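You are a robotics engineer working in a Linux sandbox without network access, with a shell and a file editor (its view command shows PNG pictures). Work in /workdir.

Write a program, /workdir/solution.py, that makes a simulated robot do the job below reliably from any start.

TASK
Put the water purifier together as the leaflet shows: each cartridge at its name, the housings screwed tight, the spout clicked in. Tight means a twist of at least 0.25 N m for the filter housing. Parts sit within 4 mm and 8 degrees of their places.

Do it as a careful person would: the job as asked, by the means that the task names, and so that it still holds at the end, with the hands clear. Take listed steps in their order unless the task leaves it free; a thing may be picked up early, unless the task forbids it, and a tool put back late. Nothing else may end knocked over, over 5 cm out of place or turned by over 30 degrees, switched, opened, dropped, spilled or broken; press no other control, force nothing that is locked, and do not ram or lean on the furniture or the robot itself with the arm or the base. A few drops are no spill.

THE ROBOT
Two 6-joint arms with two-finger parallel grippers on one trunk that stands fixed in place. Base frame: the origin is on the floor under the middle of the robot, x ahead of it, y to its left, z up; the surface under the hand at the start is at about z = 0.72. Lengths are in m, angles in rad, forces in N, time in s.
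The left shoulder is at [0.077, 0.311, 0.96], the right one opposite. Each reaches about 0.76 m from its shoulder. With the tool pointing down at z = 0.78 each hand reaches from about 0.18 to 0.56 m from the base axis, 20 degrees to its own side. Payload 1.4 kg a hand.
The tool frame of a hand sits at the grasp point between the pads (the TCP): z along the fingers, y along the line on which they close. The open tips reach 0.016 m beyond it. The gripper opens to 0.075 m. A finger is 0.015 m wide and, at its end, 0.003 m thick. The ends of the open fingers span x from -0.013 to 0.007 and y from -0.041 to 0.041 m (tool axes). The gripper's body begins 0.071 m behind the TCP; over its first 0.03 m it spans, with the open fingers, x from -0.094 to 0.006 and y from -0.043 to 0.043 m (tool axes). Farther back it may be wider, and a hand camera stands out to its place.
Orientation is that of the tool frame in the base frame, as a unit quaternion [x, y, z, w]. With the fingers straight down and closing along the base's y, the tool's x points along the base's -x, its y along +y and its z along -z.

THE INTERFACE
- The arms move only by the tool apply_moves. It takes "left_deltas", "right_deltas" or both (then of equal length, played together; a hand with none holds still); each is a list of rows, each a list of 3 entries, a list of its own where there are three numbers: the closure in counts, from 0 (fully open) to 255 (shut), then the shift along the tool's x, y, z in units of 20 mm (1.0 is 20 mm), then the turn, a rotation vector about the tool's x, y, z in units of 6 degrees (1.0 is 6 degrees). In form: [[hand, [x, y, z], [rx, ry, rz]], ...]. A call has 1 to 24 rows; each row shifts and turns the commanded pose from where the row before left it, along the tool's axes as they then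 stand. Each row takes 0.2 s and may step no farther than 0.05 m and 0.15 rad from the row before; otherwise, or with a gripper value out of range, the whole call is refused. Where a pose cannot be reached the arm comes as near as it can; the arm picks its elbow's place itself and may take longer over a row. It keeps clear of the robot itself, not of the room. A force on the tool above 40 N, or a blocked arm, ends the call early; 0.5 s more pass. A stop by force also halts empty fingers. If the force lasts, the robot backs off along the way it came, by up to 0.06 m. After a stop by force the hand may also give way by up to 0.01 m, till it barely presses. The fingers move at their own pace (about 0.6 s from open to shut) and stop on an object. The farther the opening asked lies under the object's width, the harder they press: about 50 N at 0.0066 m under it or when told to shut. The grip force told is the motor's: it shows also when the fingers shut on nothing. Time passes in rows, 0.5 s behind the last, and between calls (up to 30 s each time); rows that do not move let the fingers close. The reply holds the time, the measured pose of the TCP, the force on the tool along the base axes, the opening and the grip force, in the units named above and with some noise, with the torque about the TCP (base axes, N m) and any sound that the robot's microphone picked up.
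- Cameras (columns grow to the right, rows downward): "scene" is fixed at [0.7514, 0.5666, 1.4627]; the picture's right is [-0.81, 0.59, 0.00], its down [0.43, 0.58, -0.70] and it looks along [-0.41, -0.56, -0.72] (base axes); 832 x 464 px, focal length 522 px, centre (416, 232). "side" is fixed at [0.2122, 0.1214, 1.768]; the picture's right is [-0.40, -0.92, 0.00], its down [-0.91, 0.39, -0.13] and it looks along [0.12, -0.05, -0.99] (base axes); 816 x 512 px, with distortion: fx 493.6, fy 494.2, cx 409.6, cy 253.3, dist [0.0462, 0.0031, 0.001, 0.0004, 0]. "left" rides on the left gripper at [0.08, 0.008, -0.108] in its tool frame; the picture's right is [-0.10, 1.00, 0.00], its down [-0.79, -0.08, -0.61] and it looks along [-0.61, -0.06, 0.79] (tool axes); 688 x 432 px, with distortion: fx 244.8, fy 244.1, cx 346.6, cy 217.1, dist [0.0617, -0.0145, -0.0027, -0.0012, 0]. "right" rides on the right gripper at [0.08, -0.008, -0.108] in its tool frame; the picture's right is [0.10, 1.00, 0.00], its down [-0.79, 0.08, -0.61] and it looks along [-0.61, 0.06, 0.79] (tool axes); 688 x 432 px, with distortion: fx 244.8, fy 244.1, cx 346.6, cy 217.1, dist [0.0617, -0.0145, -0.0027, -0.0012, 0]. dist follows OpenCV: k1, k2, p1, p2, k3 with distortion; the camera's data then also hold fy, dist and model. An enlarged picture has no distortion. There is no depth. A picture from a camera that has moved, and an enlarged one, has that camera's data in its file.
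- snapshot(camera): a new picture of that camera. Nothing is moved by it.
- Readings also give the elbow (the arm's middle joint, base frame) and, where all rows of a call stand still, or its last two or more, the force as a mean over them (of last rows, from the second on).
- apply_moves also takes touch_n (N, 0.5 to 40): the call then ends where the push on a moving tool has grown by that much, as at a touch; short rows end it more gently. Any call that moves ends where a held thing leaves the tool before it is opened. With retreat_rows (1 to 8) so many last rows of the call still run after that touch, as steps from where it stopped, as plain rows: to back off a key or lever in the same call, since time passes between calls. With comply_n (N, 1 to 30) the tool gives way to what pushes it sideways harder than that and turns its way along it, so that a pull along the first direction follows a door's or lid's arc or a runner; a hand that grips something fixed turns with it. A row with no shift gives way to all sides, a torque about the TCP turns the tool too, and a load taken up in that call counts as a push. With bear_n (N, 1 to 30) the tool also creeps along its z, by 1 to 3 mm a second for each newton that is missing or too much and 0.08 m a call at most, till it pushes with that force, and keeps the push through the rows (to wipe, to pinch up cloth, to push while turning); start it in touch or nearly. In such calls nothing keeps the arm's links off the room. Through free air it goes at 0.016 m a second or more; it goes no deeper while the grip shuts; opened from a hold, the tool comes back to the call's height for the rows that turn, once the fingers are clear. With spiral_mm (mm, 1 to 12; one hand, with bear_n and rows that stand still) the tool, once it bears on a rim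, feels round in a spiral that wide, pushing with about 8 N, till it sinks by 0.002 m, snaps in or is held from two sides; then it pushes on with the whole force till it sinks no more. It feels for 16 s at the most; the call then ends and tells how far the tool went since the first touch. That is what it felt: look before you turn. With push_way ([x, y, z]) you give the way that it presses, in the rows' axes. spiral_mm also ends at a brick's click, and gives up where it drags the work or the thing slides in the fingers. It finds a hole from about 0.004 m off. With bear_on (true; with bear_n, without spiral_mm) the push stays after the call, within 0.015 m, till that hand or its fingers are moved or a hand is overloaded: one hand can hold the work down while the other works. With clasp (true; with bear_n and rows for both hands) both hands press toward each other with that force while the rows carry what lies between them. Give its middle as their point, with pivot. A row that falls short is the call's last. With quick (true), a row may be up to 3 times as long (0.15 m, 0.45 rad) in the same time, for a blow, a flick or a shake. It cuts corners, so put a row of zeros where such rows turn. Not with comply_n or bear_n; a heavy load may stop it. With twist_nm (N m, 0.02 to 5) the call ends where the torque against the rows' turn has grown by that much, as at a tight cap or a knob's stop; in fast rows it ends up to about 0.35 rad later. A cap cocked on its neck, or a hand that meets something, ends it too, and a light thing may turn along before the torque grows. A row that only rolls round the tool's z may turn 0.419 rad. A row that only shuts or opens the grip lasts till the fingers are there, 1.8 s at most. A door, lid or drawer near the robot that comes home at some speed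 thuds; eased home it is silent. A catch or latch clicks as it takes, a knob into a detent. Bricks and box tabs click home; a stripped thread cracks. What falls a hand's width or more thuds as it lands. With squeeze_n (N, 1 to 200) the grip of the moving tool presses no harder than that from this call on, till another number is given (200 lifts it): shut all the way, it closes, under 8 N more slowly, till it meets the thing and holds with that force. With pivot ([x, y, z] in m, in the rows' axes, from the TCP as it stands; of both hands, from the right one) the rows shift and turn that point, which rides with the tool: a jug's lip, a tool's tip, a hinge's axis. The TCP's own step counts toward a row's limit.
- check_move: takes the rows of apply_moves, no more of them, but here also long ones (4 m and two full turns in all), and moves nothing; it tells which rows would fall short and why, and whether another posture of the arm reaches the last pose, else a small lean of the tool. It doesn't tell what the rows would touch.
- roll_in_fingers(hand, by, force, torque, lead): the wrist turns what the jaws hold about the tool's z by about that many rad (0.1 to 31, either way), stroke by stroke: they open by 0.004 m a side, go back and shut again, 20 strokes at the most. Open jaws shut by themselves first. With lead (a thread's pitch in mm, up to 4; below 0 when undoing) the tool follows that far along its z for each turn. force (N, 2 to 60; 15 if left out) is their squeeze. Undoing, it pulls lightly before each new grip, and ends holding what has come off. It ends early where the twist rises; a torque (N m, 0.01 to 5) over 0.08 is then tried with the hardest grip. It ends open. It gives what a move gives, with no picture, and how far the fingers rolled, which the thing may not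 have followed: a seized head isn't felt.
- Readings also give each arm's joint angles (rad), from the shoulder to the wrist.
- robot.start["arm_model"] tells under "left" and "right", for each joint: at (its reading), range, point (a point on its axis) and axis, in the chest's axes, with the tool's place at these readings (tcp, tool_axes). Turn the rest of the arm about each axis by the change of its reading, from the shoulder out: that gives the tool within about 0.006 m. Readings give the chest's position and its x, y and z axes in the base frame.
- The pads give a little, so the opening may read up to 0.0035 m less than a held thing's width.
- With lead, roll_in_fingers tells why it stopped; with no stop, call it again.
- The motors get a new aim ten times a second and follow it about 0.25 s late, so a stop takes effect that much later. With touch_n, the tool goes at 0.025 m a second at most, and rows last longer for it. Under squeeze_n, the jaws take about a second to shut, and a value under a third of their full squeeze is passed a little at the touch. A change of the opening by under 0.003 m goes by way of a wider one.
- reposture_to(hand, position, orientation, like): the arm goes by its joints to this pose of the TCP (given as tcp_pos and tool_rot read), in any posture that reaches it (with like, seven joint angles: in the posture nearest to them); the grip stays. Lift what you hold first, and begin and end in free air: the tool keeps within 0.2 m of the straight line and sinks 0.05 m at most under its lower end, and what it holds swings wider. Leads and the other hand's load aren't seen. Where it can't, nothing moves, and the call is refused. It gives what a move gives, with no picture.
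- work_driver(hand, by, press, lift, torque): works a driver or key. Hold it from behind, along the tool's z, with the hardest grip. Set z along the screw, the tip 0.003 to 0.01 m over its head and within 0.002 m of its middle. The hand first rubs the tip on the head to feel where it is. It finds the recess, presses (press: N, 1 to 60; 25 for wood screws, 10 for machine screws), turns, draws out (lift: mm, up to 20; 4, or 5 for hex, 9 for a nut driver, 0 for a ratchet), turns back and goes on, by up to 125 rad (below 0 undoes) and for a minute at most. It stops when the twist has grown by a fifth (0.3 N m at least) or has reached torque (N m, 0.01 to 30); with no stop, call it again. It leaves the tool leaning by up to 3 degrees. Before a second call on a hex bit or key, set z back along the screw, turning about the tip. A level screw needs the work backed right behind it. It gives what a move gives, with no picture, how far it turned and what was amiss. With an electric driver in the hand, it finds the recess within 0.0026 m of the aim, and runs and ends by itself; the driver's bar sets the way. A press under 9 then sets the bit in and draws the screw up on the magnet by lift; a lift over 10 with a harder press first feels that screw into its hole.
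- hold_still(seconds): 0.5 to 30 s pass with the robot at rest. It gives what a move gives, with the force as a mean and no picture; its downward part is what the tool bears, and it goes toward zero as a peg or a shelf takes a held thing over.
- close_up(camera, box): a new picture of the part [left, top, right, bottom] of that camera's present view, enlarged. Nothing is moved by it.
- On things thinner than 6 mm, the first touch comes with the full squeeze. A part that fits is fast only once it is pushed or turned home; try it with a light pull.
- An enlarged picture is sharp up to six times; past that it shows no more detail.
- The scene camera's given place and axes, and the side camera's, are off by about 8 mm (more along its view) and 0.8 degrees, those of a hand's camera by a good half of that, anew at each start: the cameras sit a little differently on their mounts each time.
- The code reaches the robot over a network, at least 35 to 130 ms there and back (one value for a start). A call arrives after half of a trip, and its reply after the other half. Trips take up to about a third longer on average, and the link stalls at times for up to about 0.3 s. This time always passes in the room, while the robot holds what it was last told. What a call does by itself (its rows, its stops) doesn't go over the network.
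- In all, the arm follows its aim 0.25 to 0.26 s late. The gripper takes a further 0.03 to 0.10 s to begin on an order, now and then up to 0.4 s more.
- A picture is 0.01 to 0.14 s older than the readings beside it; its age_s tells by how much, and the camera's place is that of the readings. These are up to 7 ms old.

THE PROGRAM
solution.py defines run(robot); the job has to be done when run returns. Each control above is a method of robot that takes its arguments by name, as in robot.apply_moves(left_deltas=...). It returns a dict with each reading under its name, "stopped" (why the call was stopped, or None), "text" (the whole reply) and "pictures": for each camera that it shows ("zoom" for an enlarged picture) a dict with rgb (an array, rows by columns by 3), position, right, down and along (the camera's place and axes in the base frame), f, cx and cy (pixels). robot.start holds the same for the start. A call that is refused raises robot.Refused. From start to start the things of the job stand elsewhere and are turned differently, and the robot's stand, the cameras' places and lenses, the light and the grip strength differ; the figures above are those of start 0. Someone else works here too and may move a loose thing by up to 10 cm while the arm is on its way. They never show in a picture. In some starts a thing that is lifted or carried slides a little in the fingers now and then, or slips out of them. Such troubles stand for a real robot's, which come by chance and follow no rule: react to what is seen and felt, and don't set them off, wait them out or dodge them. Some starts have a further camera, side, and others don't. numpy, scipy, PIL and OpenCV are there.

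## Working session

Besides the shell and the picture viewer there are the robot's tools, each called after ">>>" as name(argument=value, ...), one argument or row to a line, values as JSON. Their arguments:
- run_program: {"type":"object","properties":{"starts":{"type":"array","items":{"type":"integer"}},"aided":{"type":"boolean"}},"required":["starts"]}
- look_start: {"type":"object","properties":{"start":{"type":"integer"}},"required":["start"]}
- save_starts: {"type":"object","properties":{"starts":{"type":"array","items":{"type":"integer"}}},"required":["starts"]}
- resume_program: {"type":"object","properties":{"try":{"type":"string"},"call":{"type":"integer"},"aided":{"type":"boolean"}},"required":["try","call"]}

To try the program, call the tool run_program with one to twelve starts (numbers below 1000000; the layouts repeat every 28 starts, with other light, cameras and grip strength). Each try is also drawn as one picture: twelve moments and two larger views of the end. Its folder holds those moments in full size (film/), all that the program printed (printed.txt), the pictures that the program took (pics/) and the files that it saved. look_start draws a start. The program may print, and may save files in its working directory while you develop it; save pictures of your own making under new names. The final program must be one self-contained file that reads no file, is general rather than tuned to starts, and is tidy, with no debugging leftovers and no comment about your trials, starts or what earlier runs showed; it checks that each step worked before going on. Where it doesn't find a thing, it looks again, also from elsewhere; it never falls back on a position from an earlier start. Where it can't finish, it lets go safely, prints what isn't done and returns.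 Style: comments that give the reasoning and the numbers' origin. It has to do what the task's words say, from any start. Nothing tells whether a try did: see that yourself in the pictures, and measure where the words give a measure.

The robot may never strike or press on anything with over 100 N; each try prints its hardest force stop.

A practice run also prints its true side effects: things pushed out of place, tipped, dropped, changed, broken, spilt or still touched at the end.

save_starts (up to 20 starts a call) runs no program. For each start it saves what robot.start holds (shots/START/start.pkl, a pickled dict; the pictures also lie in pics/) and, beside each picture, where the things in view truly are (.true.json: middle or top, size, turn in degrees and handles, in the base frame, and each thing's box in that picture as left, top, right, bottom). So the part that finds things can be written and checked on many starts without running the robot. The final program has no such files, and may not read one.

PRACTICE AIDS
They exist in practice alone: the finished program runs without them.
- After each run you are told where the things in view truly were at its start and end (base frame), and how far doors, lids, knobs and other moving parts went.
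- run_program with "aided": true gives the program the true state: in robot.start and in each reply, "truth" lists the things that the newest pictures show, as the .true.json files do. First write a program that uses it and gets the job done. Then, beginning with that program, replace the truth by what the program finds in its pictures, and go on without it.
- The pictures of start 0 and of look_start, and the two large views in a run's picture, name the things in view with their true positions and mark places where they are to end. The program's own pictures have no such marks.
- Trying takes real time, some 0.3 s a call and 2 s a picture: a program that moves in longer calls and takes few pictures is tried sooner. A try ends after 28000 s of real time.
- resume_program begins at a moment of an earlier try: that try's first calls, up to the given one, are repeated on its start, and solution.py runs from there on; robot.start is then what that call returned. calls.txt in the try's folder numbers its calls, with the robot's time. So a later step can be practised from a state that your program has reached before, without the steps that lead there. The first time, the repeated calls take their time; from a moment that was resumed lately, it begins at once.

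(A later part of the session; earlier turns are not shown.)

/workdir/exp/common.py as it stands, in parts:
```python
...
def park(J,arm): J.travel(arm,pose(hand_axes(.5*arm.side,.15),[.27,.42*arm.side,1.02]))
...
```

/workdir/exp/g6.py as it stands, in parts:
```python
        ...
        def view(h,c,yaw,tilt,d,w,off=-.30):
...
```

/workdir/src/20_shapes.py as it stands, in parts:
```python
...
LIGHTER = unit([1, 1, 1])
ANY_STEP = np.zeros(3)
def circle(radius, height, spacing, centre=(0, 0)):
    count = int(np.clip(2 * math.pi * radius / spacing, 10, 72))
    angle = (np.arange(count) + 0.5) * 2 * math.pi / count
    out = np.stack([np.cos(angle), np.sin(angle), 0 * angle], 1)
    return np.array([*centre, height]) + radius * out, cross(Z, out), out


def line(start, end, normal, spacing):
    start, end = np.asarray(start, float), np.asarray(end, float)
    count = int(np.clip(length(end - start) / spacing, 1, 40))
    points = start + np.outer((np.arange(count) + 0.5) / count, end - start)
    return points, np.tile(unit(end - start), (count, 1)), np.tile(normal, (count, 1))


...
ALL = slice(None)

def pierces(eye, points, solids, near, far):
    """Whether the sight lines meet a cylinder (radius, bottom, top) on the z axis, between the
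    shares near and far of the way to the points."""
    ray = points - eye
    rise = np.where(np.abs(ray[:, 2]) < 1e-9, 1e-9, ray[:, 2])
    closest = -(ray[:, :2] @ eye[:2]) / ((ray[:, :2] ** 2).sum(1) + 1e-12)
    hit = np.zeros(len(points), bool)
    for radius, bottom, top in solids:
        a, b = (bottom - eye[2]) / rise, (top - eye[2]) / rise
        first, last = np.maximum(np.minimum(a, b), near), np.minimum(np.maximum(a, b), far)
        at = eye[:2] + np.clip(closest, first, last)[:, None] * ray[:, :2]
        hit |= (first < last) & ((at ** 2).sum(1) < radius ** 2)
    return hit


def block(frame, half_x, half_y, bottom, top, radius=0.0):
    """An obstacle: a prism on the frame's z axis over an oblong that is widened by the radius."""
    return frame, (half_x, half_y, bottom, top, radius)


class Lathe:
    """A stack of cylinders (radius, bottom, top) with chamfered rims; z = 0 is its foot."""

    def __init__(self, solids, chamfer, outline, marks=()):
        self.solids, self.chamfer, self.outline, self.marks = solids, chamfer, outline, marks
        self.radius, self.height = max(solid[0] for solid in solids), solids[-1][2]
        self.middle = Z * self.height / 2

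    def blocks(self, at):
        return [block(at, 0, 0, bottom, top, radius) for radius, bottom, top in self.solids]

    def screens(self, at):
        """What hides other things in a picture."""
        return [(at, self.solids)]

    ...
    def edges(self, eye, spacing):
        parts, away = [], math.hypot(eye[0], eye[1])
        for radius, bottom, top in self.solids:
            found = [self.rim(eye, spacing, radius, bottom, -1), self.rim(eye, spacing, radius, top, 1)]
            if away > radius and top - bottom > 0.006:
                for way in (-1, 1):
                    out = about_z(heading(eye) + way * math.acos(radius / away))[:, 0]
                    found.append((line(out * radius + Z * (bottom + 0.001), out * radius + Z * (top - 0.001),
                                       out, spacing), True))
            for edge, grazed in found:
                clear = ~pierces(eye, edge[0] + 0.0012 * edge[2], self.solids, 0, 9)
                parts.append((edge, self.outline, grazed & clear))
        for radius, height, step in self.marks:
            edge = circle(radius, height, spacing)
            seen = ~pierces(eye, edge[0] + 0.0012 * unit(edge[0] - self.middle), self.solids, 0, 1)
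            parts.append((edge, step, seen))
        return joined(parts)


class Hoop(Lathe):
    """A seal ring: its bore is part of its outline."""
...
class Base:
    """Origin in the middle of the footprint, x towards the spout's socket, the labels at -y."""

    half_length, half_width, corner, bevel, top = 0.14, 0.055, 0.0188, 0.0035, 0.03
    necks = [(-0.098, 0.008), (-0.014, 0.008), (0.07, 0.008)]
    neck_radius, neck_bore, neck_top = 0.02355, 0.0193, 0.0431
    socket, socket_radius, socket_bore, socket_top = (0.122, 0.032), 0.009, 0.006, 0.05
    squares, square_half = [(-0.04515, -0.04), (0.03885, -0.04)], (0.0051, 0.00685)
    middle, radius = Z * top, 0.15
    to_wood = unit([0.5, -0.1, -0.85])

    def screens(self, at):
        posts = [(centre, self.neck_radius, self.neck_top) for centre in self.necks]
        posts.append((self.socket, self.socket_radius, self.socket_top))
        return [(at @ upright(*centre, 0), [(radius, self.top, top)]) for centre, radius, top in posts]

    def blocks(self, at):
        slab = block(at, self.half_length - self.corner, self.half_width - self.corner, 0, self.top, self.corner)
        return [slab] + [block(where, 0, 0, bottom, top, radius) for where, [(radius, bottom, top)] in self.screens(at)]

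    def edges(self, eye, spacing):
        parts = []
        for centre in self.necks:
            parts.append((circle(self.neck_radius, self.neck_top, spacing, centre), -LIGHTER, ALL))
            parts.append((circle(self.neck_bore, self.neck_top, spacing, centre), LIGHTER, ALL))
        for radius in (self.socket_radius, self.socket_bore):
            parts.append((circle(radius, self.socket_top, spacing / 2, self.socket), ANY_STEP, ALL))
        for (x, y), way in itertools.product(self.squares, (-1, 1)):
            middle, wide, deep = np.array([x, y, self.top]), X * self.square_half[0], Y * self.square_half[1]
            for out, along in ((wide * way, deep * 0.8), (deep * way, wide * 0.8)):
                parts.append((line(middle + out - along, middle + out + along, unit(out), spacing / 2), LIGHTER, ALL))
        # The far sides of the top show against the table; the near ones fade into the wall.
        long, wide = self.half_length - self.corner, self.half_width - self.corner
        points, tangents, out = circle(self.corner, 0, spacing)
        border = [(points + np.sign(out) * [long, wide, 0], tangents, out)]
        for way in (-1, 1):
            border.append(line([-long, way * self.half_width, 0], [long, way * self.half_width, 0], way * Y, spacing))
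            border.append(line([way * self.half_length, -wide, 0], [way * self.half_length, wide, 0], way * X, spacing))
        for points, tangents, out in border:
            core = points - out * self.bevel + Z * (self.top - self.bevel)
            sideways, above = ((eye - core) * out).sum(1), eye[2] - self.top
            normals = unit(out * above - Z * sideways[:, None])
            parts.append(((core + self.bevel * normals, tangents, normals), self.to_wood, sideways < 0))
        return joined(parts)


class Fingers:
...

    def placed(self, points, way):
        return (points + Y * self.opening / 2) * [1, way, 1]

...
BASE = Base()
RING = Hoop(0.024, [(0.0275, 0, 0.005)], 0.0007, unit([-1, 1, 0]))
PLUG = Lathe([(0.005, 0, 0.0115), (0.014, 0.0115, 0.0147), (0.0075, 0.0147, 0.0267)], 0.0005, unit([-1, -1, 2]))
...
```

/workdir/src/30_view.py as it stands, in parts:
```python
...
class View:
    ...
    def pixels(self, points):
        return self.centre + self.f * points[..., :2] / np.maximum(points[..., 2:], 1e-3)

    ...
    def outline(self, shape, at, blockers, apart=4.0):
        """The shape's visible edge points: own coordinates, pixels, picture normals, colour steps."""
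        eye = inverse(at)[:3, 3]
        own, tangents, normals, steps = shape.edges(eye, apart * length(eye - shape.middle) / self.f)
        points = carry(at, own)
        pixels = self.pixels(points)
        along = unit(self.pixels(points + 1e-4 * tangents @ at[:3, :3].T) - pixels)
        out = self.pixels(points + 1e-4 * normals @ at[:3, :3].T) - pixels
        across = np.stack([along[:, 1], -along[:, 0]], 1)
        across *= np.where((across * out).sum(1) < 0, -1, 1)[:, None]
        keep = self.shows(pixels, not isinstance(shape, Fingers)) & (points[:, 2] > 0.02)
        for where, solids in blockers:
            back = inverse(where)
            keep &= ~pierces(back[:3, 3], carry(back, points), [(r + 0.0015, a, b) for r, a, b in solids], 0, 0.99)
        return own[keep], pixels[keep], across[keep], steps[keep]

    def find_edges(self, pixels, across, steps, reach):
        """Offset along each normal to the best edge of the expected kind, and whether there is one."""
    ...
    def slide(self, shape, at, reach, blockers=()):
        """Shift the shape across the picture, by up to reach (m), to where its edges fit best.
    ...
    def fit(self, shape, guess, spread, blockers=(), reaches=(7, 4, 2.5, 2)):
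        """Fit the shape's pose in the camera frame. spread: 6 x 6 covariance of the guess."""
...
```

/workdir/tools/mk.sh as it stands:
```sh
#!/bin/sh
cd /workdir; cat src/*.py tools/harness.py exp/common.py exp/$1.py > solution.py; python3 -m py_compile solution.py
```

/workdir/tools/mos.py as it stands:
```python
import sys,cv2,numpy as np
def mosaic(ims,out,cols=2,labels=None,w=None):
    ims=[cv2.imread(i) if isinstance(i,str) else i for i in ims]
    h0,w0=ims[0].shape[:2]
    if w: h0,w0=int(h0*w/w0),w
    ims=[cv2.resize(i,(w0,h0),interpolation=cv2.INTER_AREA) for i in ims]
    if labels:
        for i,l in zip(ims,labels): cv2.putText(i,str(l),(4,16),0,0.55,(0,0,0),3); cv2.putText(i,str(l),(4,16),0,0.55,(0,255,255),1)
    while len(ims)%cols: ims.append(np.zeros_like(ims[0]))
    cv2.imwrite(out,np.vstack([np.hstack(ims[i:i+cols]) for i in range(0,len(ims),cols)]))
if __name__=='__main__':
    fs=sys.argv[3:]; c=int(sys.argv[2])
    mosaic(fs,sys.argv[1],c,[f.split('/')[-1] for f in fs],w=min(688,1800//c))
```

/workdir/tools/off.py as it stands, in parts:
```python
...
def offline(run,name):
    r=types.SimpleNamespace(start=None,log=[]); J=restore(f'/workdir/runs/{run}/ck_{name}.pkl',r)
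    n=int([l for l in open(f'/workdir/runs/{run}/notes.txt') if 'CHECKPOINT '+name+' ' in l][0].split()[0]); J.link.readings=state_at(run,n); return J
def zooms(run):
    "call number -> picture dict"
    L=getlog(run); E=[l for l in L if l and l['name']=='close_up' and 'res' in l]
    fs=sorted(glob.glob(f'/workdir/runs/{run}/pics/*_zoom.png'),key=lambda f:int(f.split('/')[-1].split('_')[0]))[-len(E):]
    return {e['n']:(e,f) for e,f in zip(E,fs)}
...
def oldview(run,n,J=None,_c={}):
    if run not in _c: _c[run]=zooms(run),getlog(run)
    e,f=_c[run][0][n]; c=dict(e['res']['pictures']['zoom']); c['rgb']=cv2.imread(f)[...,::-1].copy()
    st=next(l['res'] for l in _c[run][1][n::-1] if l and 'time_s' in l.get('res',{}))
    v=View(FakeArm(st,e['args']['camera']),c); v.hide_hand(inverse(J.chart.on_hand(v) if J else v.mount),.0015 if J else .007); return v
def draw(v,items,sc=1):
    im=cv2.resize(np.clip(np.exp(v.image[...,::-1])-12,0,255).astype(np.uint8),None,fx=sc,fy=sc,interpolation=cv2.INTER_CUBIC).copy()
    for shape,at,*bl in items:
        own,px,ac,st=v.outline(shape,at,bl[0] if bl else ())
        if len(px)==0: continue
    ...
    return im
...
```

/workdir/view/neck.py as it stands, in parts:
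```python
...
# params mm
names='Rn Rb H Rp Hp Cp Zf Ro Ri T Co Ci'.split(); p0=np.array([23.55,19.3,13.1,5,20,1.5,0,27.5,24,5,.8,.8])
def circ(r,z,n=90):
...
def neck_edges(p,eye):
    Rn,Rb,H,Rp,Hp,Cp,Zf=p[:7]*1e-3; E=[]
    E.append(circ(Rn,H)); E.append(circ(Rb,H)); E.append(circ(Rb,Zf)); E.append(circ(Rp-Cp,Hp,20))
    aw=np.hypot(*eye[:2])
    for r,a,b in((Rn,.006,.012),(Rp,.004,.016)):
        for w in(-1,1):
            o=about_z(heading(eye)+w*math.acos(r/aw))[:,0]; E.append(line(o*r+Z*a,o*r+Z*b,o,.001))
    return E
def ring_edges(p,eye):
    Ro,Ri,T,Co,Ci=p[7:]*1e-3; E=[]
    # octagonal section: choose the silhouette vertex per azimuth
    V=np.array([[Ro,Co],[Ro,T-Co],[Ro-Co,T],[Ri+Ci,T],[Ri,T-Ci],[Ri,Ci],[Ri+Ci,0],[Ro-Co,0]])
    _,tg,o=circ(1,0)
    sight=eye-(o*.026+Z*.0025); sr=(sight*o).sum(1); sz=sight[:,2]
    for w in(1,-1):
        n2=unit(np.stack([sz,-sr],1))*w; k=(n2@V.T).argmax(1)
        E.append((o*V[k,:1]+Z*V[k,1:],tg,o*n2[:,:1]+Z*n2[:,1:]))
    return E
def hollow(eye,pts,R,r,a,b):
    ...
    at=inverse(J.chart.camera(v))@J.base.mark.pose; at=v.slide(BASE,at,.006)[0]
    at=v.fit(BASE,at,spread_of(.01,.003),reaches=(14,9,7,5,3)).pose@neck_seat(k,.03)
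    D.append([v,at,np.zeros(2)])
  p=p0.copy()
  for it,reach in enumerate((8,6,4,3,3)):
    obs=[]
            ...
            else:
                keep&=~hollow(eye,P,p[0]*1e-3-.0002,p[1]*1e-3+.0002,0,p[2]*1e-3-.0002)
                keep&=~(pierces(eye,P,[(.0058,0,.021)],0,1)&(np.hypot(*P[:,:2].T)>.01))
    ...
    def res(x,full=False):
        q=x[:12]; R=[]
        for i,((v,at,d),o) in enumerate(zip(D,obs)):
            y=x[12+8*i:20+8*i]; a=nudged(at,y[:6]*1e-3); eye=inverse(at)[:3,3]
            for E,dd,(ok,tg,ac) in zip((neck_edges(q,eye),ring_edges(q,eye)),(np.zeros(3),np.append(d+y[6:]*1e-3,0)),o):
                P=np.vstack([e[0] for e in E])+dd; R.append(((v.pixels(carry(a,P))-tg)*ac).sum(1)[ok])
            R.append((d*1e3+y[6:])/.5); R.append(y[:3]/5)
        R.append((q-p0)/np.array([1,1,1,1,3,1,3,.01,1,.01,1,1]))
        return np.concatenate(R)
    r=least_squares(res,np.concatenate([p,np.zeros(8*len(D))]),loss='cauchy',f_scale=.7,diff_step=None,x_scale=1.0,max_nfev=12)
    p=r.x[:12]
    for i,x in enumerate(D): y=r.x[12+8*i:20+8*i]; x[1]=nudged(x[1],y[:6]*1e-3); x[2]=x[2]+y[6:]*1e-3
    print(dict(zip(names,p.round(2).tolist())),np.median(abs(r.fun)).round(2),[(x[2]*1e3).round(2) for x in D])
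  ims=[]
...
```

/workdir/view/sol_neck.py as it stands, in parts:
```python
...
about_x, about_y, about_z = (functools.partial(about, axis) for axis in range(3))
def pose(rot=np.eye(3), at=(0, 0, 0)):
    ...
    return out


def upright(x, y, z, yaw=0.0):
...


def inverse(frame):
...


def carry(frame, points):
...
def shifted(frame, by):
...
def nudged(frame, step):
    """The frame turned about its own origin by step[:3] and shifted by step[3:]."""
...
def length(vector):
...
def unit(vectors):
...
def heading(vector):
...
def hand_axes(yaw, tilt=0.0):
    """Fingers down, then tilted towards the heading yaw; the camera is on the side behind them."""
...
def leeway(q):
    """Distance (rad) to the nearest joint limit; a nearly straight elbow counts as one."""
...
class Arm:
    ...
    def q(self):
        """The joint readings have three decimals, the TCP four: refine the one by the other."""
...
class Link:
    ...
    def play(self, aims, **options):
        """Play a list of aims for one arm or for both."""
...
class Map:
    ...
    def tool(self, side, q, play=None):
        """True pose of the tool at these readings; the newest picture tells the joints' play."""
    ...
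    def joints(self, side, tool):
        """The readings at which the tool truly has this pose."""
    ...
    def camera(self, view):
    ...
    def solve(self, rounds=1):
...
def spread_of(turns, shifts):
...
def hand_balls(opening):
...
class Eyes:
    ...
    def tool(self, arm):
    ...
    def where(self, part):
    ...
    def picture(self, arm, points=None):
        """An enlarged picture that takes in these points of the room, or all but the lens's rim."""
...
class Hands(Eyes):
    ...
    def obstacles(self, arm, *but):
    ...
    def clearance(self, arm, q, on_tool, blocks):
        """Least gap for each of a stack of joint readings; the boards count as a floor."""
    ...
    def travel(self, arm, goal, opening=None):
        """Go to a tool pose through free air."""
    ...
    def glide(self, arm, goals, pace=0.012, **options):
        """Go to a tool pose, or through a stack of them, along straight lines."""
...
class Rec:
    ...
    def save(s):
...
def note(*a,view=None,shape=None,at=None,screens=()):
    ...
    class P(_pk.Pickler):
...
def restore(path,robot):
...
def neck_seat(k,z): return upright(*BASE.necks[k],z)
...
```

View /workdir/view/m.png

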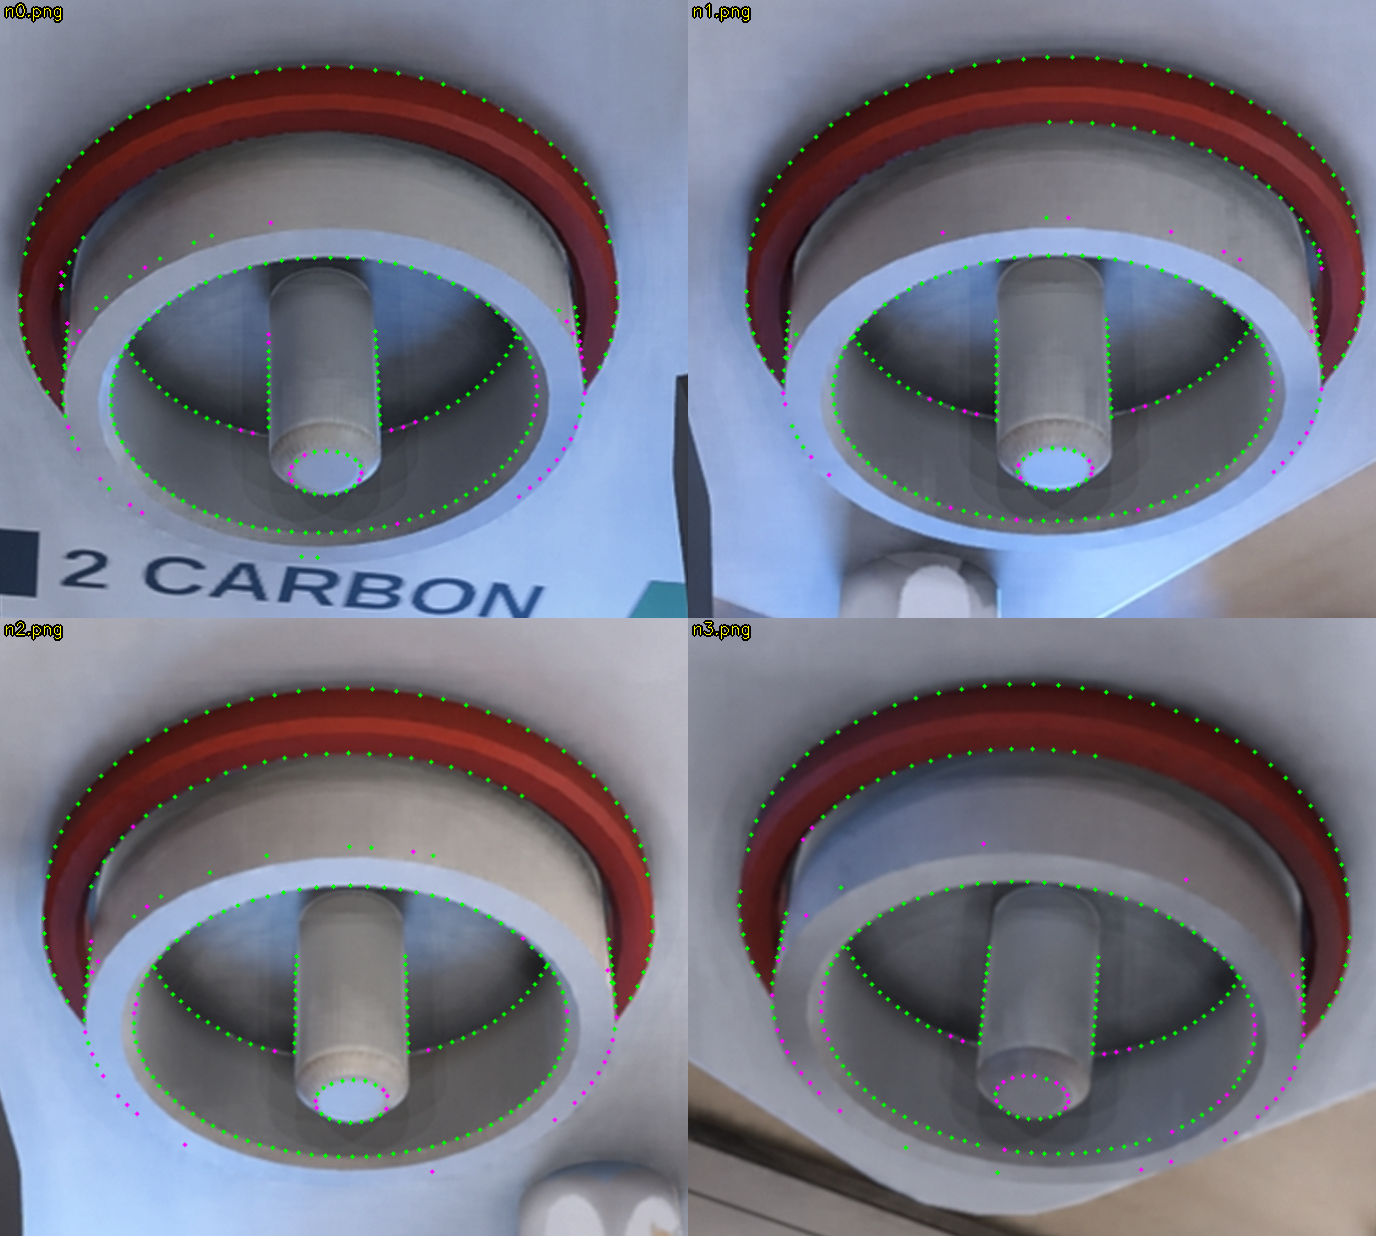

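```bash
cd /workdir && export OMP_NUM_THREADS=1 && python3 - <<'E'
s=open('view/neck.py').read()
s=s.replace("names='Rn Rb H Rp Hp Cp Zf Ro Ri T Co Ci'.split(); p0=np.array([23.55,19.3,13.1,5,20,1.5,0,27.5,24,5,.8,.8])","names='Rn Rb H Rp Hp Cp Zf Ro Ri T Co Ci Rc Hc'.split(); p0=np.array([23.3,18.9,14,5,21,1.8,2,27.5,24,5,.8,.8,19.9,1.])")
s=s.replace("E.append(circ(Rb,H)); ","E.append(circ(p[12]*1e-3,H)); E.append(circ(Rb,H-p[13]*1e-3)); ")
s=s.replace("p[7:]*1e-3","p[7:12]*1e-3").replace("x[:12]","x[:14]").replace("12+8*i:20+8*i","14+8*i:22+8*i").replace(".01,1,1]))",".01,1,1,1,1]))")
s=s.replace("keep&=~hollow(eye,P,p[0]*1e-3-.0002,p[1]*1e-3+.0002,0,p[2]*1e-3-.0002)","keep&=~hollow(eye,P,p[0]*1e-3-.0002,p[12]*1e-3-.0006*(P[:,2]<p[2]*1e-3-1e-5)+.0001,0,p[2]*1e-3-.0001)|((P[:,2]>.01)&(P[:,:2]@eye[:2]<0))")
s=s.replace("reaches=(14,9,7,5,3)).pose@neck_seat(k,.03)","reaches=(14,9,7,5,3)).pose@neck_seat(k,.03)\n    at=shifted(at,unit(at[:3,3])*-.0018)")
s=s.replace("(8,6,4,3,3)","(6,5,4,3,2.5,2,2)").replace("max_nfev=12","max_nfev=25")
open('view/neck.py','w').write(s)
E
python3 view/neck.py && python3 tools/mos.py view/m.png 2 view/n[0-3].png
```

```text
{'Rn': 23.22, 'Rb': 19.08, 'H': 14.45, 'Rp': 5.0, 'Hp': 20.66, 'Cp': 1.95, 'Zf': 1.72, 'Ro': 27.5, 'Ri': 24.0, 'T': 5.0, 'Co': 0.8, 'Ci': 0.8, 'Rc': 20.05, 'Hc': 0.97} 0.19 [array([-0.22,  0.02]), array([-0.47,  0.18]), array([-0.26, -0.03]), array([ 0.17, -0.08])]
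{'Rn': 23.2, 'Rb': 19.05, 'H': 14.58, 'Rp': 4.97, 'Hp': 20.75, 'Cp': 1.83, 'Zf': 1.85, 'Ro': 27.5, 'Ri': 23.95, 'T': 5.0, 'Co': 0.81, 'Ci': 0.85, 'Rc': 20.05, 'Hc': 0.94} 0.17 [array([-0.18, -0.14]), array([-0.33,  0.31]), array([-0.12, -0.07]), array([0.08, 0.04])]
{'Rn': 23.2, 'Rb': 19.06, 'H': 14.58, 'Rp': 4.98, 'Hp': 20.75, 'Cp': 1.81, 'Zf': 1.85, 'Ro': 27.5, 'Ri': 23.93, 'T': 5.0, 'Co': 0.8, 'Ci': 0.91, 'Rc': 20.05, 'Hc': 0.94} 0.16 [array([-0.19, -0.14]), array([-0.34,  0.3 ]), array([-0.11, -0.06]), array([0.08, 0.03])]
{'Rn': 23.2, 'Rb': 19.06, 'H': 14.58, 'Rp': 4.98, 'Hp': 20.76, 'Cp': 1.82, 'Zf': 1.85, 'Ro': 27.5, 'Ri': 23.94, 'T': 5.0, 'Co': 0.81, 'Ci': 0.89, 'Rc': 20.06, 'Hc': 0.93} 0.15 [array([-0.19, -0.15]), array([-0.34,  0.3 ]), array([-0.11, -0.06]), array([0.07, 0.03])]
{'Rn': 23.2, 'Rb': 19.06, 'H': 14.58, 'Rp': 4.98, 'Hp': 20.76, 'Cp': 1.83, 'Zf': 1.85, 'Ro': 27.5, 'Ri': 23.94, 'T': 5.0, 'Co': 0.8, 'Ci': 0.89, 'Rc': 20.06, 'Hc': 0.93} 0.15 [array([-0.19, -0.15]), array([-0.34,  0.3 ]), array([-0.12, -0.06]), array([0.07, 0.04])]
{'Rn': 23.2, 'Rb': 19.06, 'H': 14.57, 'Rp': 4.98, 'Hp': 20.75, 'Cp': 1.83, 'Zf': 1.85, 'Ro': 27.5, 'Ri': 23.95, 'T': 5.0, 'Co': 0.8, 'Ci': 0.86, 'Rc': 20.06, 'Hc': 0.93} 0.14 [array([-0.19, -0.14]), array([-0.34,  0.3 ]), array([-0.11, -0.06]), array([0.07, 0.03])]
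{'Rn': 23.2, 'Rb': 19.06, 'H': 14.57, 'Rp': 4.98, 'Hp': 20.75, 'Cp': 1.83, 'Zf': 1.84, 'Ro': 27.5, 'Ri': 23.95, 'T': 5.0, 'Co': 0.8, 'Ci': 0.88, 'Rc': 20.06, 'Hc': 0.93} 0.15 [array([-0.19, -0.14]), array([-0.34,  0.3 ]), array([-0.12, -0.06]), array([0.07, 0.04])]
```

View /workdir/view/m.png

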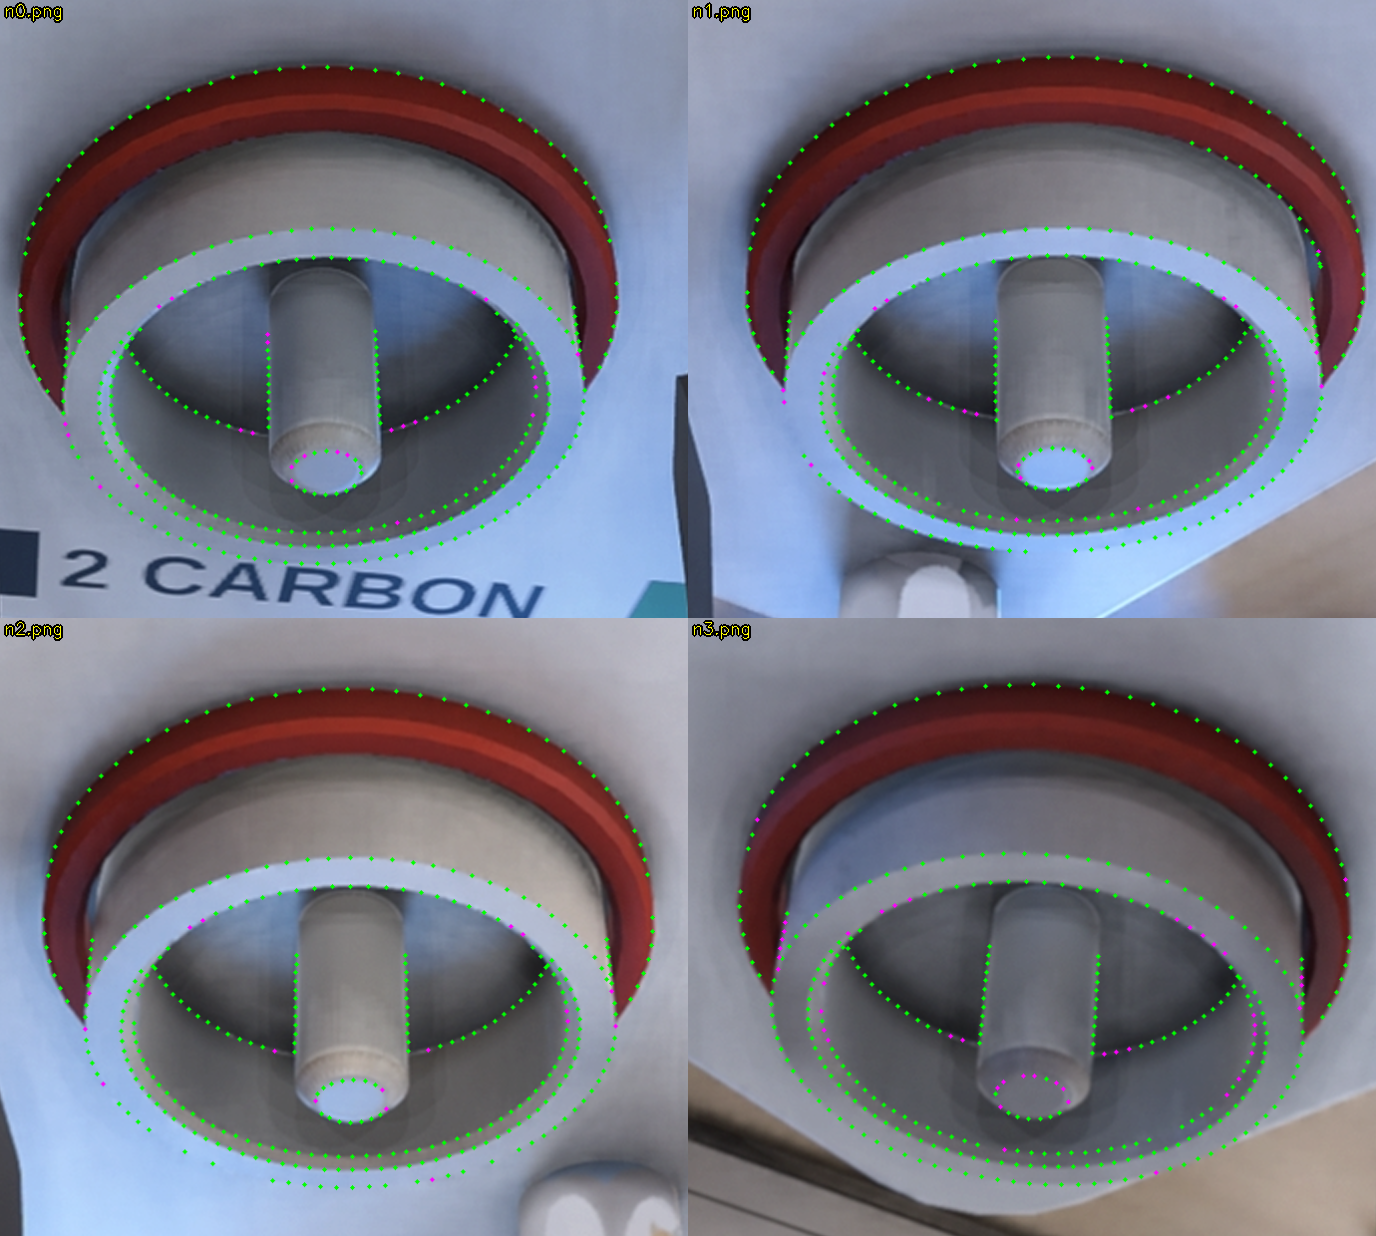

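```bash
cd /workdir && export OMP_NUM_THREADS=1 && python3 - <<'E'
s=open('src/20_shapes.py').read()
a=s.index('def pierces'); b=s.index('def block(')
s=s[:a]+'''def pierces(eye, points, solids, near, far, bore=0.0):
    """Whether the sight lines meet a tube (radius, bottom, top) on the z axis, between the shares
    near and far of the way to the points."""
    ray = points - eye
    rise = np.where(np.abs(ray[:, 2]) < 1e-9, 1e-9, ray[:, 2])
    closest = -(ray[:, :2] @ eye[:2]) / ((ray[:, :2] ** 2).sum(1) + 1e-12)

    def off_axis(share):
        return np.hypot(*(eye[:2] + share[:, None] * ray[:, :2]).T)

    hit = np.zeros(len(points), bool)
    for radius, bottom, top in solids:
        a, b = (bottom - eye[2]) / rise, (top - eye[2]) / rise
        first, last = np.maximum(np.minimum(a, b), near), np.minimum(np.maximum(a, b), far)
        meets = (first < last) & (off_axis(np.clip(closest, first, last)) < radius)
        hit |= meets & (np.maximum(off_axis(first), off_axis(last)) > bore) if bore else meets
    return hit


def flanks(eye, radius, bottom, top, spacing):
    """The two straight lines in the outline of a cylinder."""
    away = math.hypot(eye[0], eye[1])
    outs = [about_z(heading(eye) + way * math.acos(radius / away))[:, 0] for way in (-1, 1) if away > radius]
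    return [line(out * radius + Z * bottom, out * radius + Z * top, out, spacing) for out in outs]


'''+s[b:]
s=s.replace('''        parts, away = [], math.hypot(eye[0], eye[1])
''','''        parts = []
''')
a=s.index('            if away > radius and top'); b=s.index('            for edge, grazed in found')
s=s[:a]+'''            if top - bottom > 0.006:
                found += [(edge, True) for edge in flanks(eye, radius, bottom + 0.001, top - 0.001, spacing)]
'''+s[b:]
s=s.replace('''z = 0 is its foot."""
''','''z = 0 is its foot."""

    bore = 0.0
''').replace("return [(at, self.solids)]","return [(at, self.solids, self.bore)]")
a=s.index('    necks = [('); b=s.index('        for radius in (self.socket_radius')
s=s[:a]+'''    necks = [(-0.098, 0.008), (-0.014, 0.008), (0.07, 0.008)]
    neck_radius, neck_bore, neck_chamfer, neck_top, neck_floor = 0.02325, 0.0191, 0.001, 0.044, 0.0312
    peg_radius, peg_top = 0.005, 0.05
    socket, socket_radius, socket_bore, socket_top = (0.122, 0.032), 0.009, 0.006, 0.05
    squares, square_half = [(-0.04515, -0.04), (0.03885, -0.04)], (0.0051, 0.00685)
    middle, radius = Z * top, 0.15
    to_wood = unit([0.5, -0.1, -0.85])

    def screens(self, at):
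        posts = [(centre, self.neck_radius, self.neck_top) for centre in self.necks]
        posts.append((self.socket, self.socket_radius, self.socket_top))
        return [(at @ upright(*centre, 0), [(radius, self.top, top)], 0) for centre, radius, top in posts]

    def blocks(self, at):
        slab = block(at, self.half_length - self.corner, self.half_width - self.corner, 0, self.top, self.corner)
        return [slab] + [block(where, 0, 0, low, high, radius) for where, [(radius, low, high)], _ in self.screens(at)]

    def neck_edges(self, eye, spacing):
        """Edges of a neck at the origin. Its chamfer and inner parts count only in a close view."""
        close = spacing < 0.0012
        lighter = ANY_STEP if close else LIGHTER
        points, tangents, out = circle(self.neck_bore + self.neck_chamfer, self.neck_top, spacing)
        slope = self.neck_chamfer * (out + Z)
        shown = (unit(eye - points) * (Z - out)).sum(1) * self.neck_chamfer / spacing
        wide = shown > 0.6
        parts = [(circle(self.neck_radius, self.neck_top, spacing), -lighter, ALL),
                 ((points - slope * ((shown > 0) & ~wide)[:, None] / 2, tangents, out), lighter, ALL),
                 ((points - slope, tangents, out), ANY_STEP, wide)]
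        if close:
            wall, peg = [(self.neck_radius, 0, self.neck_top)], [(self.peg_radius + 0.0005, 0, self.peg_top)]
            floor = circle(self.neck_bore, self.neck_floor, spacing)
            parts.append((floor, ANY_STEP, ~pierces(eye, floor[0] - 0.0005 * floor[2], wall, 0, 1, self.neck_bore)
                          & ~pierces(eye, floor[0], peg, 0, 1)))
            parts += [(edge, ANY_STEP, ~pierces(eye, edge[0], wall, 0, 1, self.neck_bore))
                      for edge in flanks(eye, self.peg_radius, self.neck_floor + 0.003, self.peg_top - 0.003, spacing)]
            parts += [(edge, ANY_STEP, ALL)
                      for edge in flanks(eye, self.neck_radius, self.top + 0.003, self.neck_top - 0.001, spacing)]
        return parts

    def edges(self, eye, spacing):
        parts = []
        for centre in np.column_stack([self.necks, np.zeros(3)]):
            for (points, *ways), step, keep in self.neck_edges(eye - centre, spacing):
                parts.append(((points + centre, *ways), step, keep))
'''+s[b:]
s=s.replace("RING = Hoop(0.024, [(0.0275, 0, 0.005)], 0.0007,","RING = Hoop(0.024, [(0.0275, 0, 0.005)], 0.0008,")
open('src/20_shapes.py','w').write(s)
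s=open('src/30_view.py').read()
s=s.replace('''        for where, solids in blockers:
            back = inverse(where)
            keep &= ~pierces(back[:3, 3], carry(back, points), [(r + 0.0015, a, b) for r, a, b in solids], 0, 0.99)
''','''        for where, solids, bore in blockers:
            back, margin = inverse(where), 0.0003 if bore else 0.0012
            keep &= ~pierces(back[:3, 3], carry(back, points), [(r + margin, a, b) for r, a, b in solids], 0, 0.99,
                             max(bore - margin, 0))
''')
s=s.replace("length(eye - shape.middle) / self.f","shape.distance(eye) / self.f")
open('src/30_view.py','w').write(s)
s=open('src/20_shapes.py').read()
s=s.replace('''    def screens(self, at):
        """What hides''','''    def distance(self, eye):
        return length(eye - self.middle)

    def screens(self, at):
        """What hides''')
s=s.replace('''    def screens(self, at):
        posts''','''    def distance(self, eye):
        return 1.4 * abs(eye[2] - self.top)

    def screens(self, at):
        posts''')
s=s.replace('''    def placed(self''','''    def distance(self, eye):
        return length(eye)

    def placed(self''')
open('src/20_shapes.py','w').write(s)
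E
cat > view/b2.py <<'E'
exec(open('/workdir/tools/off.py').read())
from scipy.spatial import cKDTree
def refine(items,make,p0,sd,rounds=4,reach=5,pri=None):
    p=np.array(p0,float); sd=np.array(sd)
    for it in range(rounds):
        sh=make(p); n=len(p); A=np.diag(1/sd**2); b=A@(p-p0); blocks=[]; R=[]
        for v,at,sc in items:
            own,px,ac,st=v.outline(sh,at,sc); off,ok=v.find_edges(px,ac,st,reach); own,tg,ac=own[ok],(px+off[:,None]*ac)[ok],ac[ok]
            f=lambda o,a=at:((v.pixels(carry(a,o))-tg)*ac).sum(1)
            j=np.zeros((len(own),n+6)); r=f(own)
            for i in range(n):
                d=p.copy(); d[i]+=2e-5; o2=v.outline(make(d),at,sc)[0]; dist,ix=cKDTree(o2).query(own); j[:,i]=np.where(dist<1e-4,(f(o2[ix])-r)/2e-5,0)
            for i in range(6): j[:,n+i]=(f(own,nudged(at,np.eye(6)[i]*1e-5))-r)/1e-5
            w=1/(1+(r/(reach/4))**2); H=j.T*w@j; g=j.T*w@r; Hi=np.linalg.inv(H[n:,n:]+np.diag([1/.01**2]*3+[1/.003**2]*3))
            A=A+H[:n,:n]-H[:n,n:]@Hi@H[n:,:n]; b=b+g[:n]-H[:n,n:]@Hi@g[n:]; blocks.append((Hi,H[n:,:n],g[n:])); R.append(r)
        dx=-np.linalg.solve(A,b); p+=dx
        for x,(Hi,Hc,g) in zip(items,blocks): x[1]=nudged(x[1],-Hi@(g+Hc@dx))
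        print('p',np.round(p*1e3,2).tolist(),'med',np.median(abs(np.concatenate(R))).round(2))
    return make(p)
if __name__=='__main__':
  items=[]
  for run,ns in (('019_start0',[111]),('019_start8',[143]),('019_start10',[144]),('019_start11',[61])):
    J=offline(run,'rings'); Zs=zooms(run)
    L=open(f'runs/{run}/notes.txt').read().split('\n')
    allb=[int(l.split()[0]) for l in L if 'observe base (' in l]
    wide=[n for n in allb if Zs[n][0]['res']['pictures']['zoom']['f']<400]
    for n in ns+wide:
        v=oldview(run,n,J); J.chart.play[v.arm.side]*=0
        at=inverse(J.chart.camera(v))@J.base.mark.pose; at=v.slide(BASE,at,.006)[0]
        if n in ns: at=shifted(at,unit(carry(at,BASE.middle))*-.001)
        s=v.fit(BASE,at,spread_of(.01,.003),reaches=(14,9,7,5,3,2)); print(run,n,round(v.f),round(s.support,2),s.count); items.append([v,s.pose,()])
  def make(p):
    b=Base(); b.neck_radius,b.neck_bore,b.neck_top,b.neck_floor,b.half_length,b.half_width,b.bevel=p[:7]; b.necks=[(x+p[7],p[8]) for x,_ in Base.necks]
    b.socket=tuple(p[9:11]); b.socket_radius,b.socket_bore,b.socket_top=p[11:14]; b.squares=[(p[14],p[15]),(p[14]+.084,p[15])]; b.square_half=tuple(p[16:18]); b.corner=p[18]; return b
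  B=BASE; p0=np.array([B.neck_radius,B.neck_bore,B.neck_top,B.neck_floor,B.half_length,B.half_width,B.bevel,0,.008,*B.socket,B.socket_radius,B.socket_bore,B.socket_top,*B.squares[0],*B.square_half,B.corner])
  sd=np.ones(19)*5e-4; sd[7:9]=1e-6
  b=refine(items,make,p0,sd,5,2.5)
  for i,k in enumerate([0,1,4,5,8,12]): cv2.imwrite(f'view/n{i}.png',draw(items[k][0],[(b,items[k][1])]))
E
python3 view/b2.py && python3 tools/mos.py view/m.png 2 view/n[0-5].png
```

```text
019_start0 111 822 0.8 354
019_start0 29 287 0.88 362
019_start0 80 287 0.75 395
019_start0 120 287 0.76 402
019_start8 143 859 0.78 369
019_start8 26 287 0.81 349
019_start8 82 287 0.71 386
019_start8 131 287 0.68 245
019_start10 144 835 0.79 440
019_start10 26 287 0.8 262
019_start10 69 287 0.73 339
019_start10 121 287 0.66 217
019_start11 61 847 0.87 301
019_start11 33 287 0.7 191
019_start11 70 287 0.73 248
019_start11 98 287 0.71 401
p [23.41, 19.14, 43.9, 31.09, 139.8, 54.81, 3.09, 0.0, 8.0, 121.85, 31.95, 9.37, 6.03, 49.88, -45.03, -39.92, 5.14, 6.83, 18.67] med 0.47
p [23.49, 19.18, 43.85, 31.03, 139.73, 54.74, 2.98, 0.0, 8.0, 121.82, 31.97, 9.43, 6.04, 49.84, -44.97, -39.92, 5.17, 6.84, 18.58] med 0.34
p [23.51, 19.21, 43.84, 31.01, 139.69, 54.7, 2.91, 0.0, 8.0, 121.81, 31.98, 9.46, 6.05, 49.83, -44.94, -39.92, 5.18, 6.83, 18.54] med 0.31
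p [23.53, 19.23, 43.84, 31.01, 139.69, 54.7, 2.88, 0.0, 8.0, 121.83, 31.99, 9.49, 6.06, 49.82, -44.93, -39.93, 5.19, 6.83, 18.53] med 0.3
p [23.54, 19.25, 43.84, 30.99, 139.7, 54.7, 2.87, 0.0, 8.0, 121.84, 32.0, 9.5, 6.07, 49.82, -44.92, -39.94, 5.2, 6.83, 18.55] med 0.3
```

View /workdir/view/m.png

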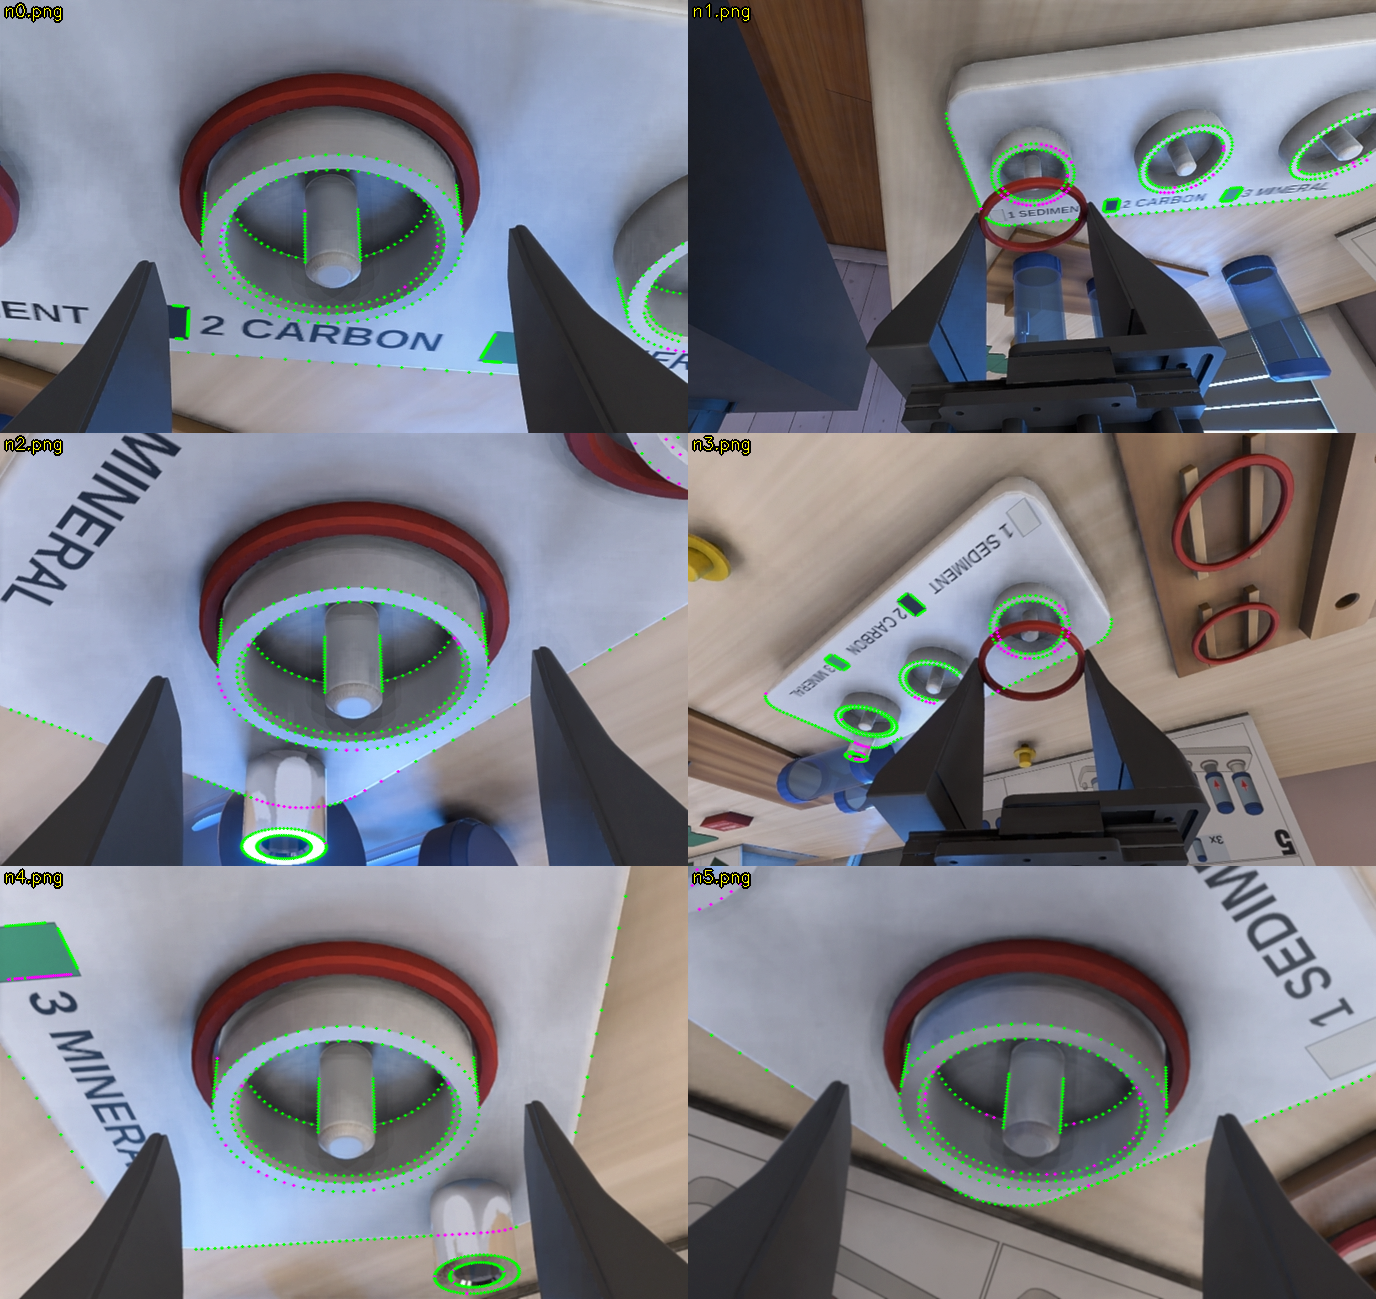

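```bash
cd /workdir && export OMP_NUM_THREADS=1 && python3 - <<'E'
s=open('view/neck.py').read()
s=s.replace("p0=np.array([23.3,18.9,14,5,21,1.8,2,27.5,24,5,.8,.8,19.9,1.])","p0=np.array([23.52,19.27,13.9,5,20,1.8,1,27.8,24.3,5,.8,.8,20.27,1.])")
s=s.replace("[1,1,1,1,3,1,3,.01,1,.01,1,1,1,1]","[.002,1,.002,1,3,1,3,1,1,.3,1,1,1,1]").replace("(d*1e3+y[6:])/.5","(d*1e3+y[6:])/2").replace("*-.0018","*-.0")
s=s.replace("[(x[2]*1e3).round(2) for x in D]","[((lambda e:(x[2]@e,x[2]@[-e[1],e[0]]))(unit(inverse(x[1])[:2,3]))*np.ones(2)*1e3).round(2) for x in D]")
open('view/neck2.py','w').write(s)
E
python3 view/neck2.py | tail -2
```

```text
{'Rn': 23.52, 'Rb': 19.33, 'H': 13.9, 'Rp': 5.05, 'Hp': 20.17, 'Cp': 1.86, 'Zf': 1.0, 'Ro': 27.66, 'Ri': 24.19, 'T': 4.96, 'Co': 0.77, 'Ci': 0.72, 'Rc': 20.34, 'Hc': 0.94} 0.15 [array([0.75, 0.22]), array([ 1.03, -0.43]), array([1.05, 0.08]), array([0.99, 0.09])]
{'Rn': 23.52, 'Rb': 19.32, 'H': 13.9, 'Rp': 5.04, 'Hp': 20.17, 'Cp': 1.86, 'Zf': 1.0, 'Ro': 27.66, 'Ri': 24.18, 'T': 4.96, 'Co': 0.77, 'Ci': 0.72, 'Rc': 20.34, 'Hc': 0.94} 0.16 [array([0.76, 0.22]), array([ 1.03, -0.43]), array([1.05, 0.08]), array([0.99, 0.09])]
```

```bash
cd /workdir && sed -i 's/neck_floor = 0.02325, 0.0191, 0.001, 0.044, 0.0312/neck_floor = 0.02352, 0.01928, 0.001, 0.0439, 0.031/; s/corner, bevel, top = 0.14, 0.055, 0.0188, 0.0035, 0.03/corner, bevel, top = 0.1397, 0.0547, 0.0186, 0.0029, 0.03/; s/socket_top = (0.122, 0.032), 0.009, 0.006, 0.05/socket_top = (0.1219, 0.032), 0.0095, 0.00607, 0.0499/; s/\[(-0.04515, -0.04), (0.03885, -0.04)\], (0.0051, 0.00685)/[(-0.04495, -0.03995), (0.03905, -0.03995)], (0.0052, 0.00683)/' src/20_shapes.py && cat >> exp/common.py <<'E'
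def orbit(J,at,r=.034,up=.02,zs=(-.015,.005),yaws=range(-180,180,45),tilts=(20,0)):
    for arm in J.arms:
        for yaw in yaws:
            for tilt in tilts:
                g=pose(hand_axes(np.radians(yaw),np.radians(tilt)),at+Z*up); q=J.chart.joints(arm.side,g)
                if leeway(q)<.1 or J.clearance(arm,q[None],hand_balls(.075),J.obstacles(arm))[0]<.003: continue
                try: J.travel(arm,g,.075)
                except Trouble: continue
                J.picture(arm,np.vstack([at+circle(r,z,1)[0] for z in zs])); note('ORBIT',arm.name,yaw,tilt); break
        park(J,arm)
E
cat > exp/p4.py <<'E'
def run(robot):
    J=restore('/workdir/runs/019_start0/ck_rings.pkl',robot); robot=J.link.robot
    try:
        J.glide(J.busy,shifted(J.tool(J.busy),Z*.03))
        orbit(J,(J.base.mark.pose@neck_seat(1,.044))[:3,3])
    finally: robot.save()
E
tools/mk.sh p4; grep CHECK runs/019_start0/notes.txt
```

```text
17 CHECKPOINT survey 17
152 CHECKPOINT rings 152
```

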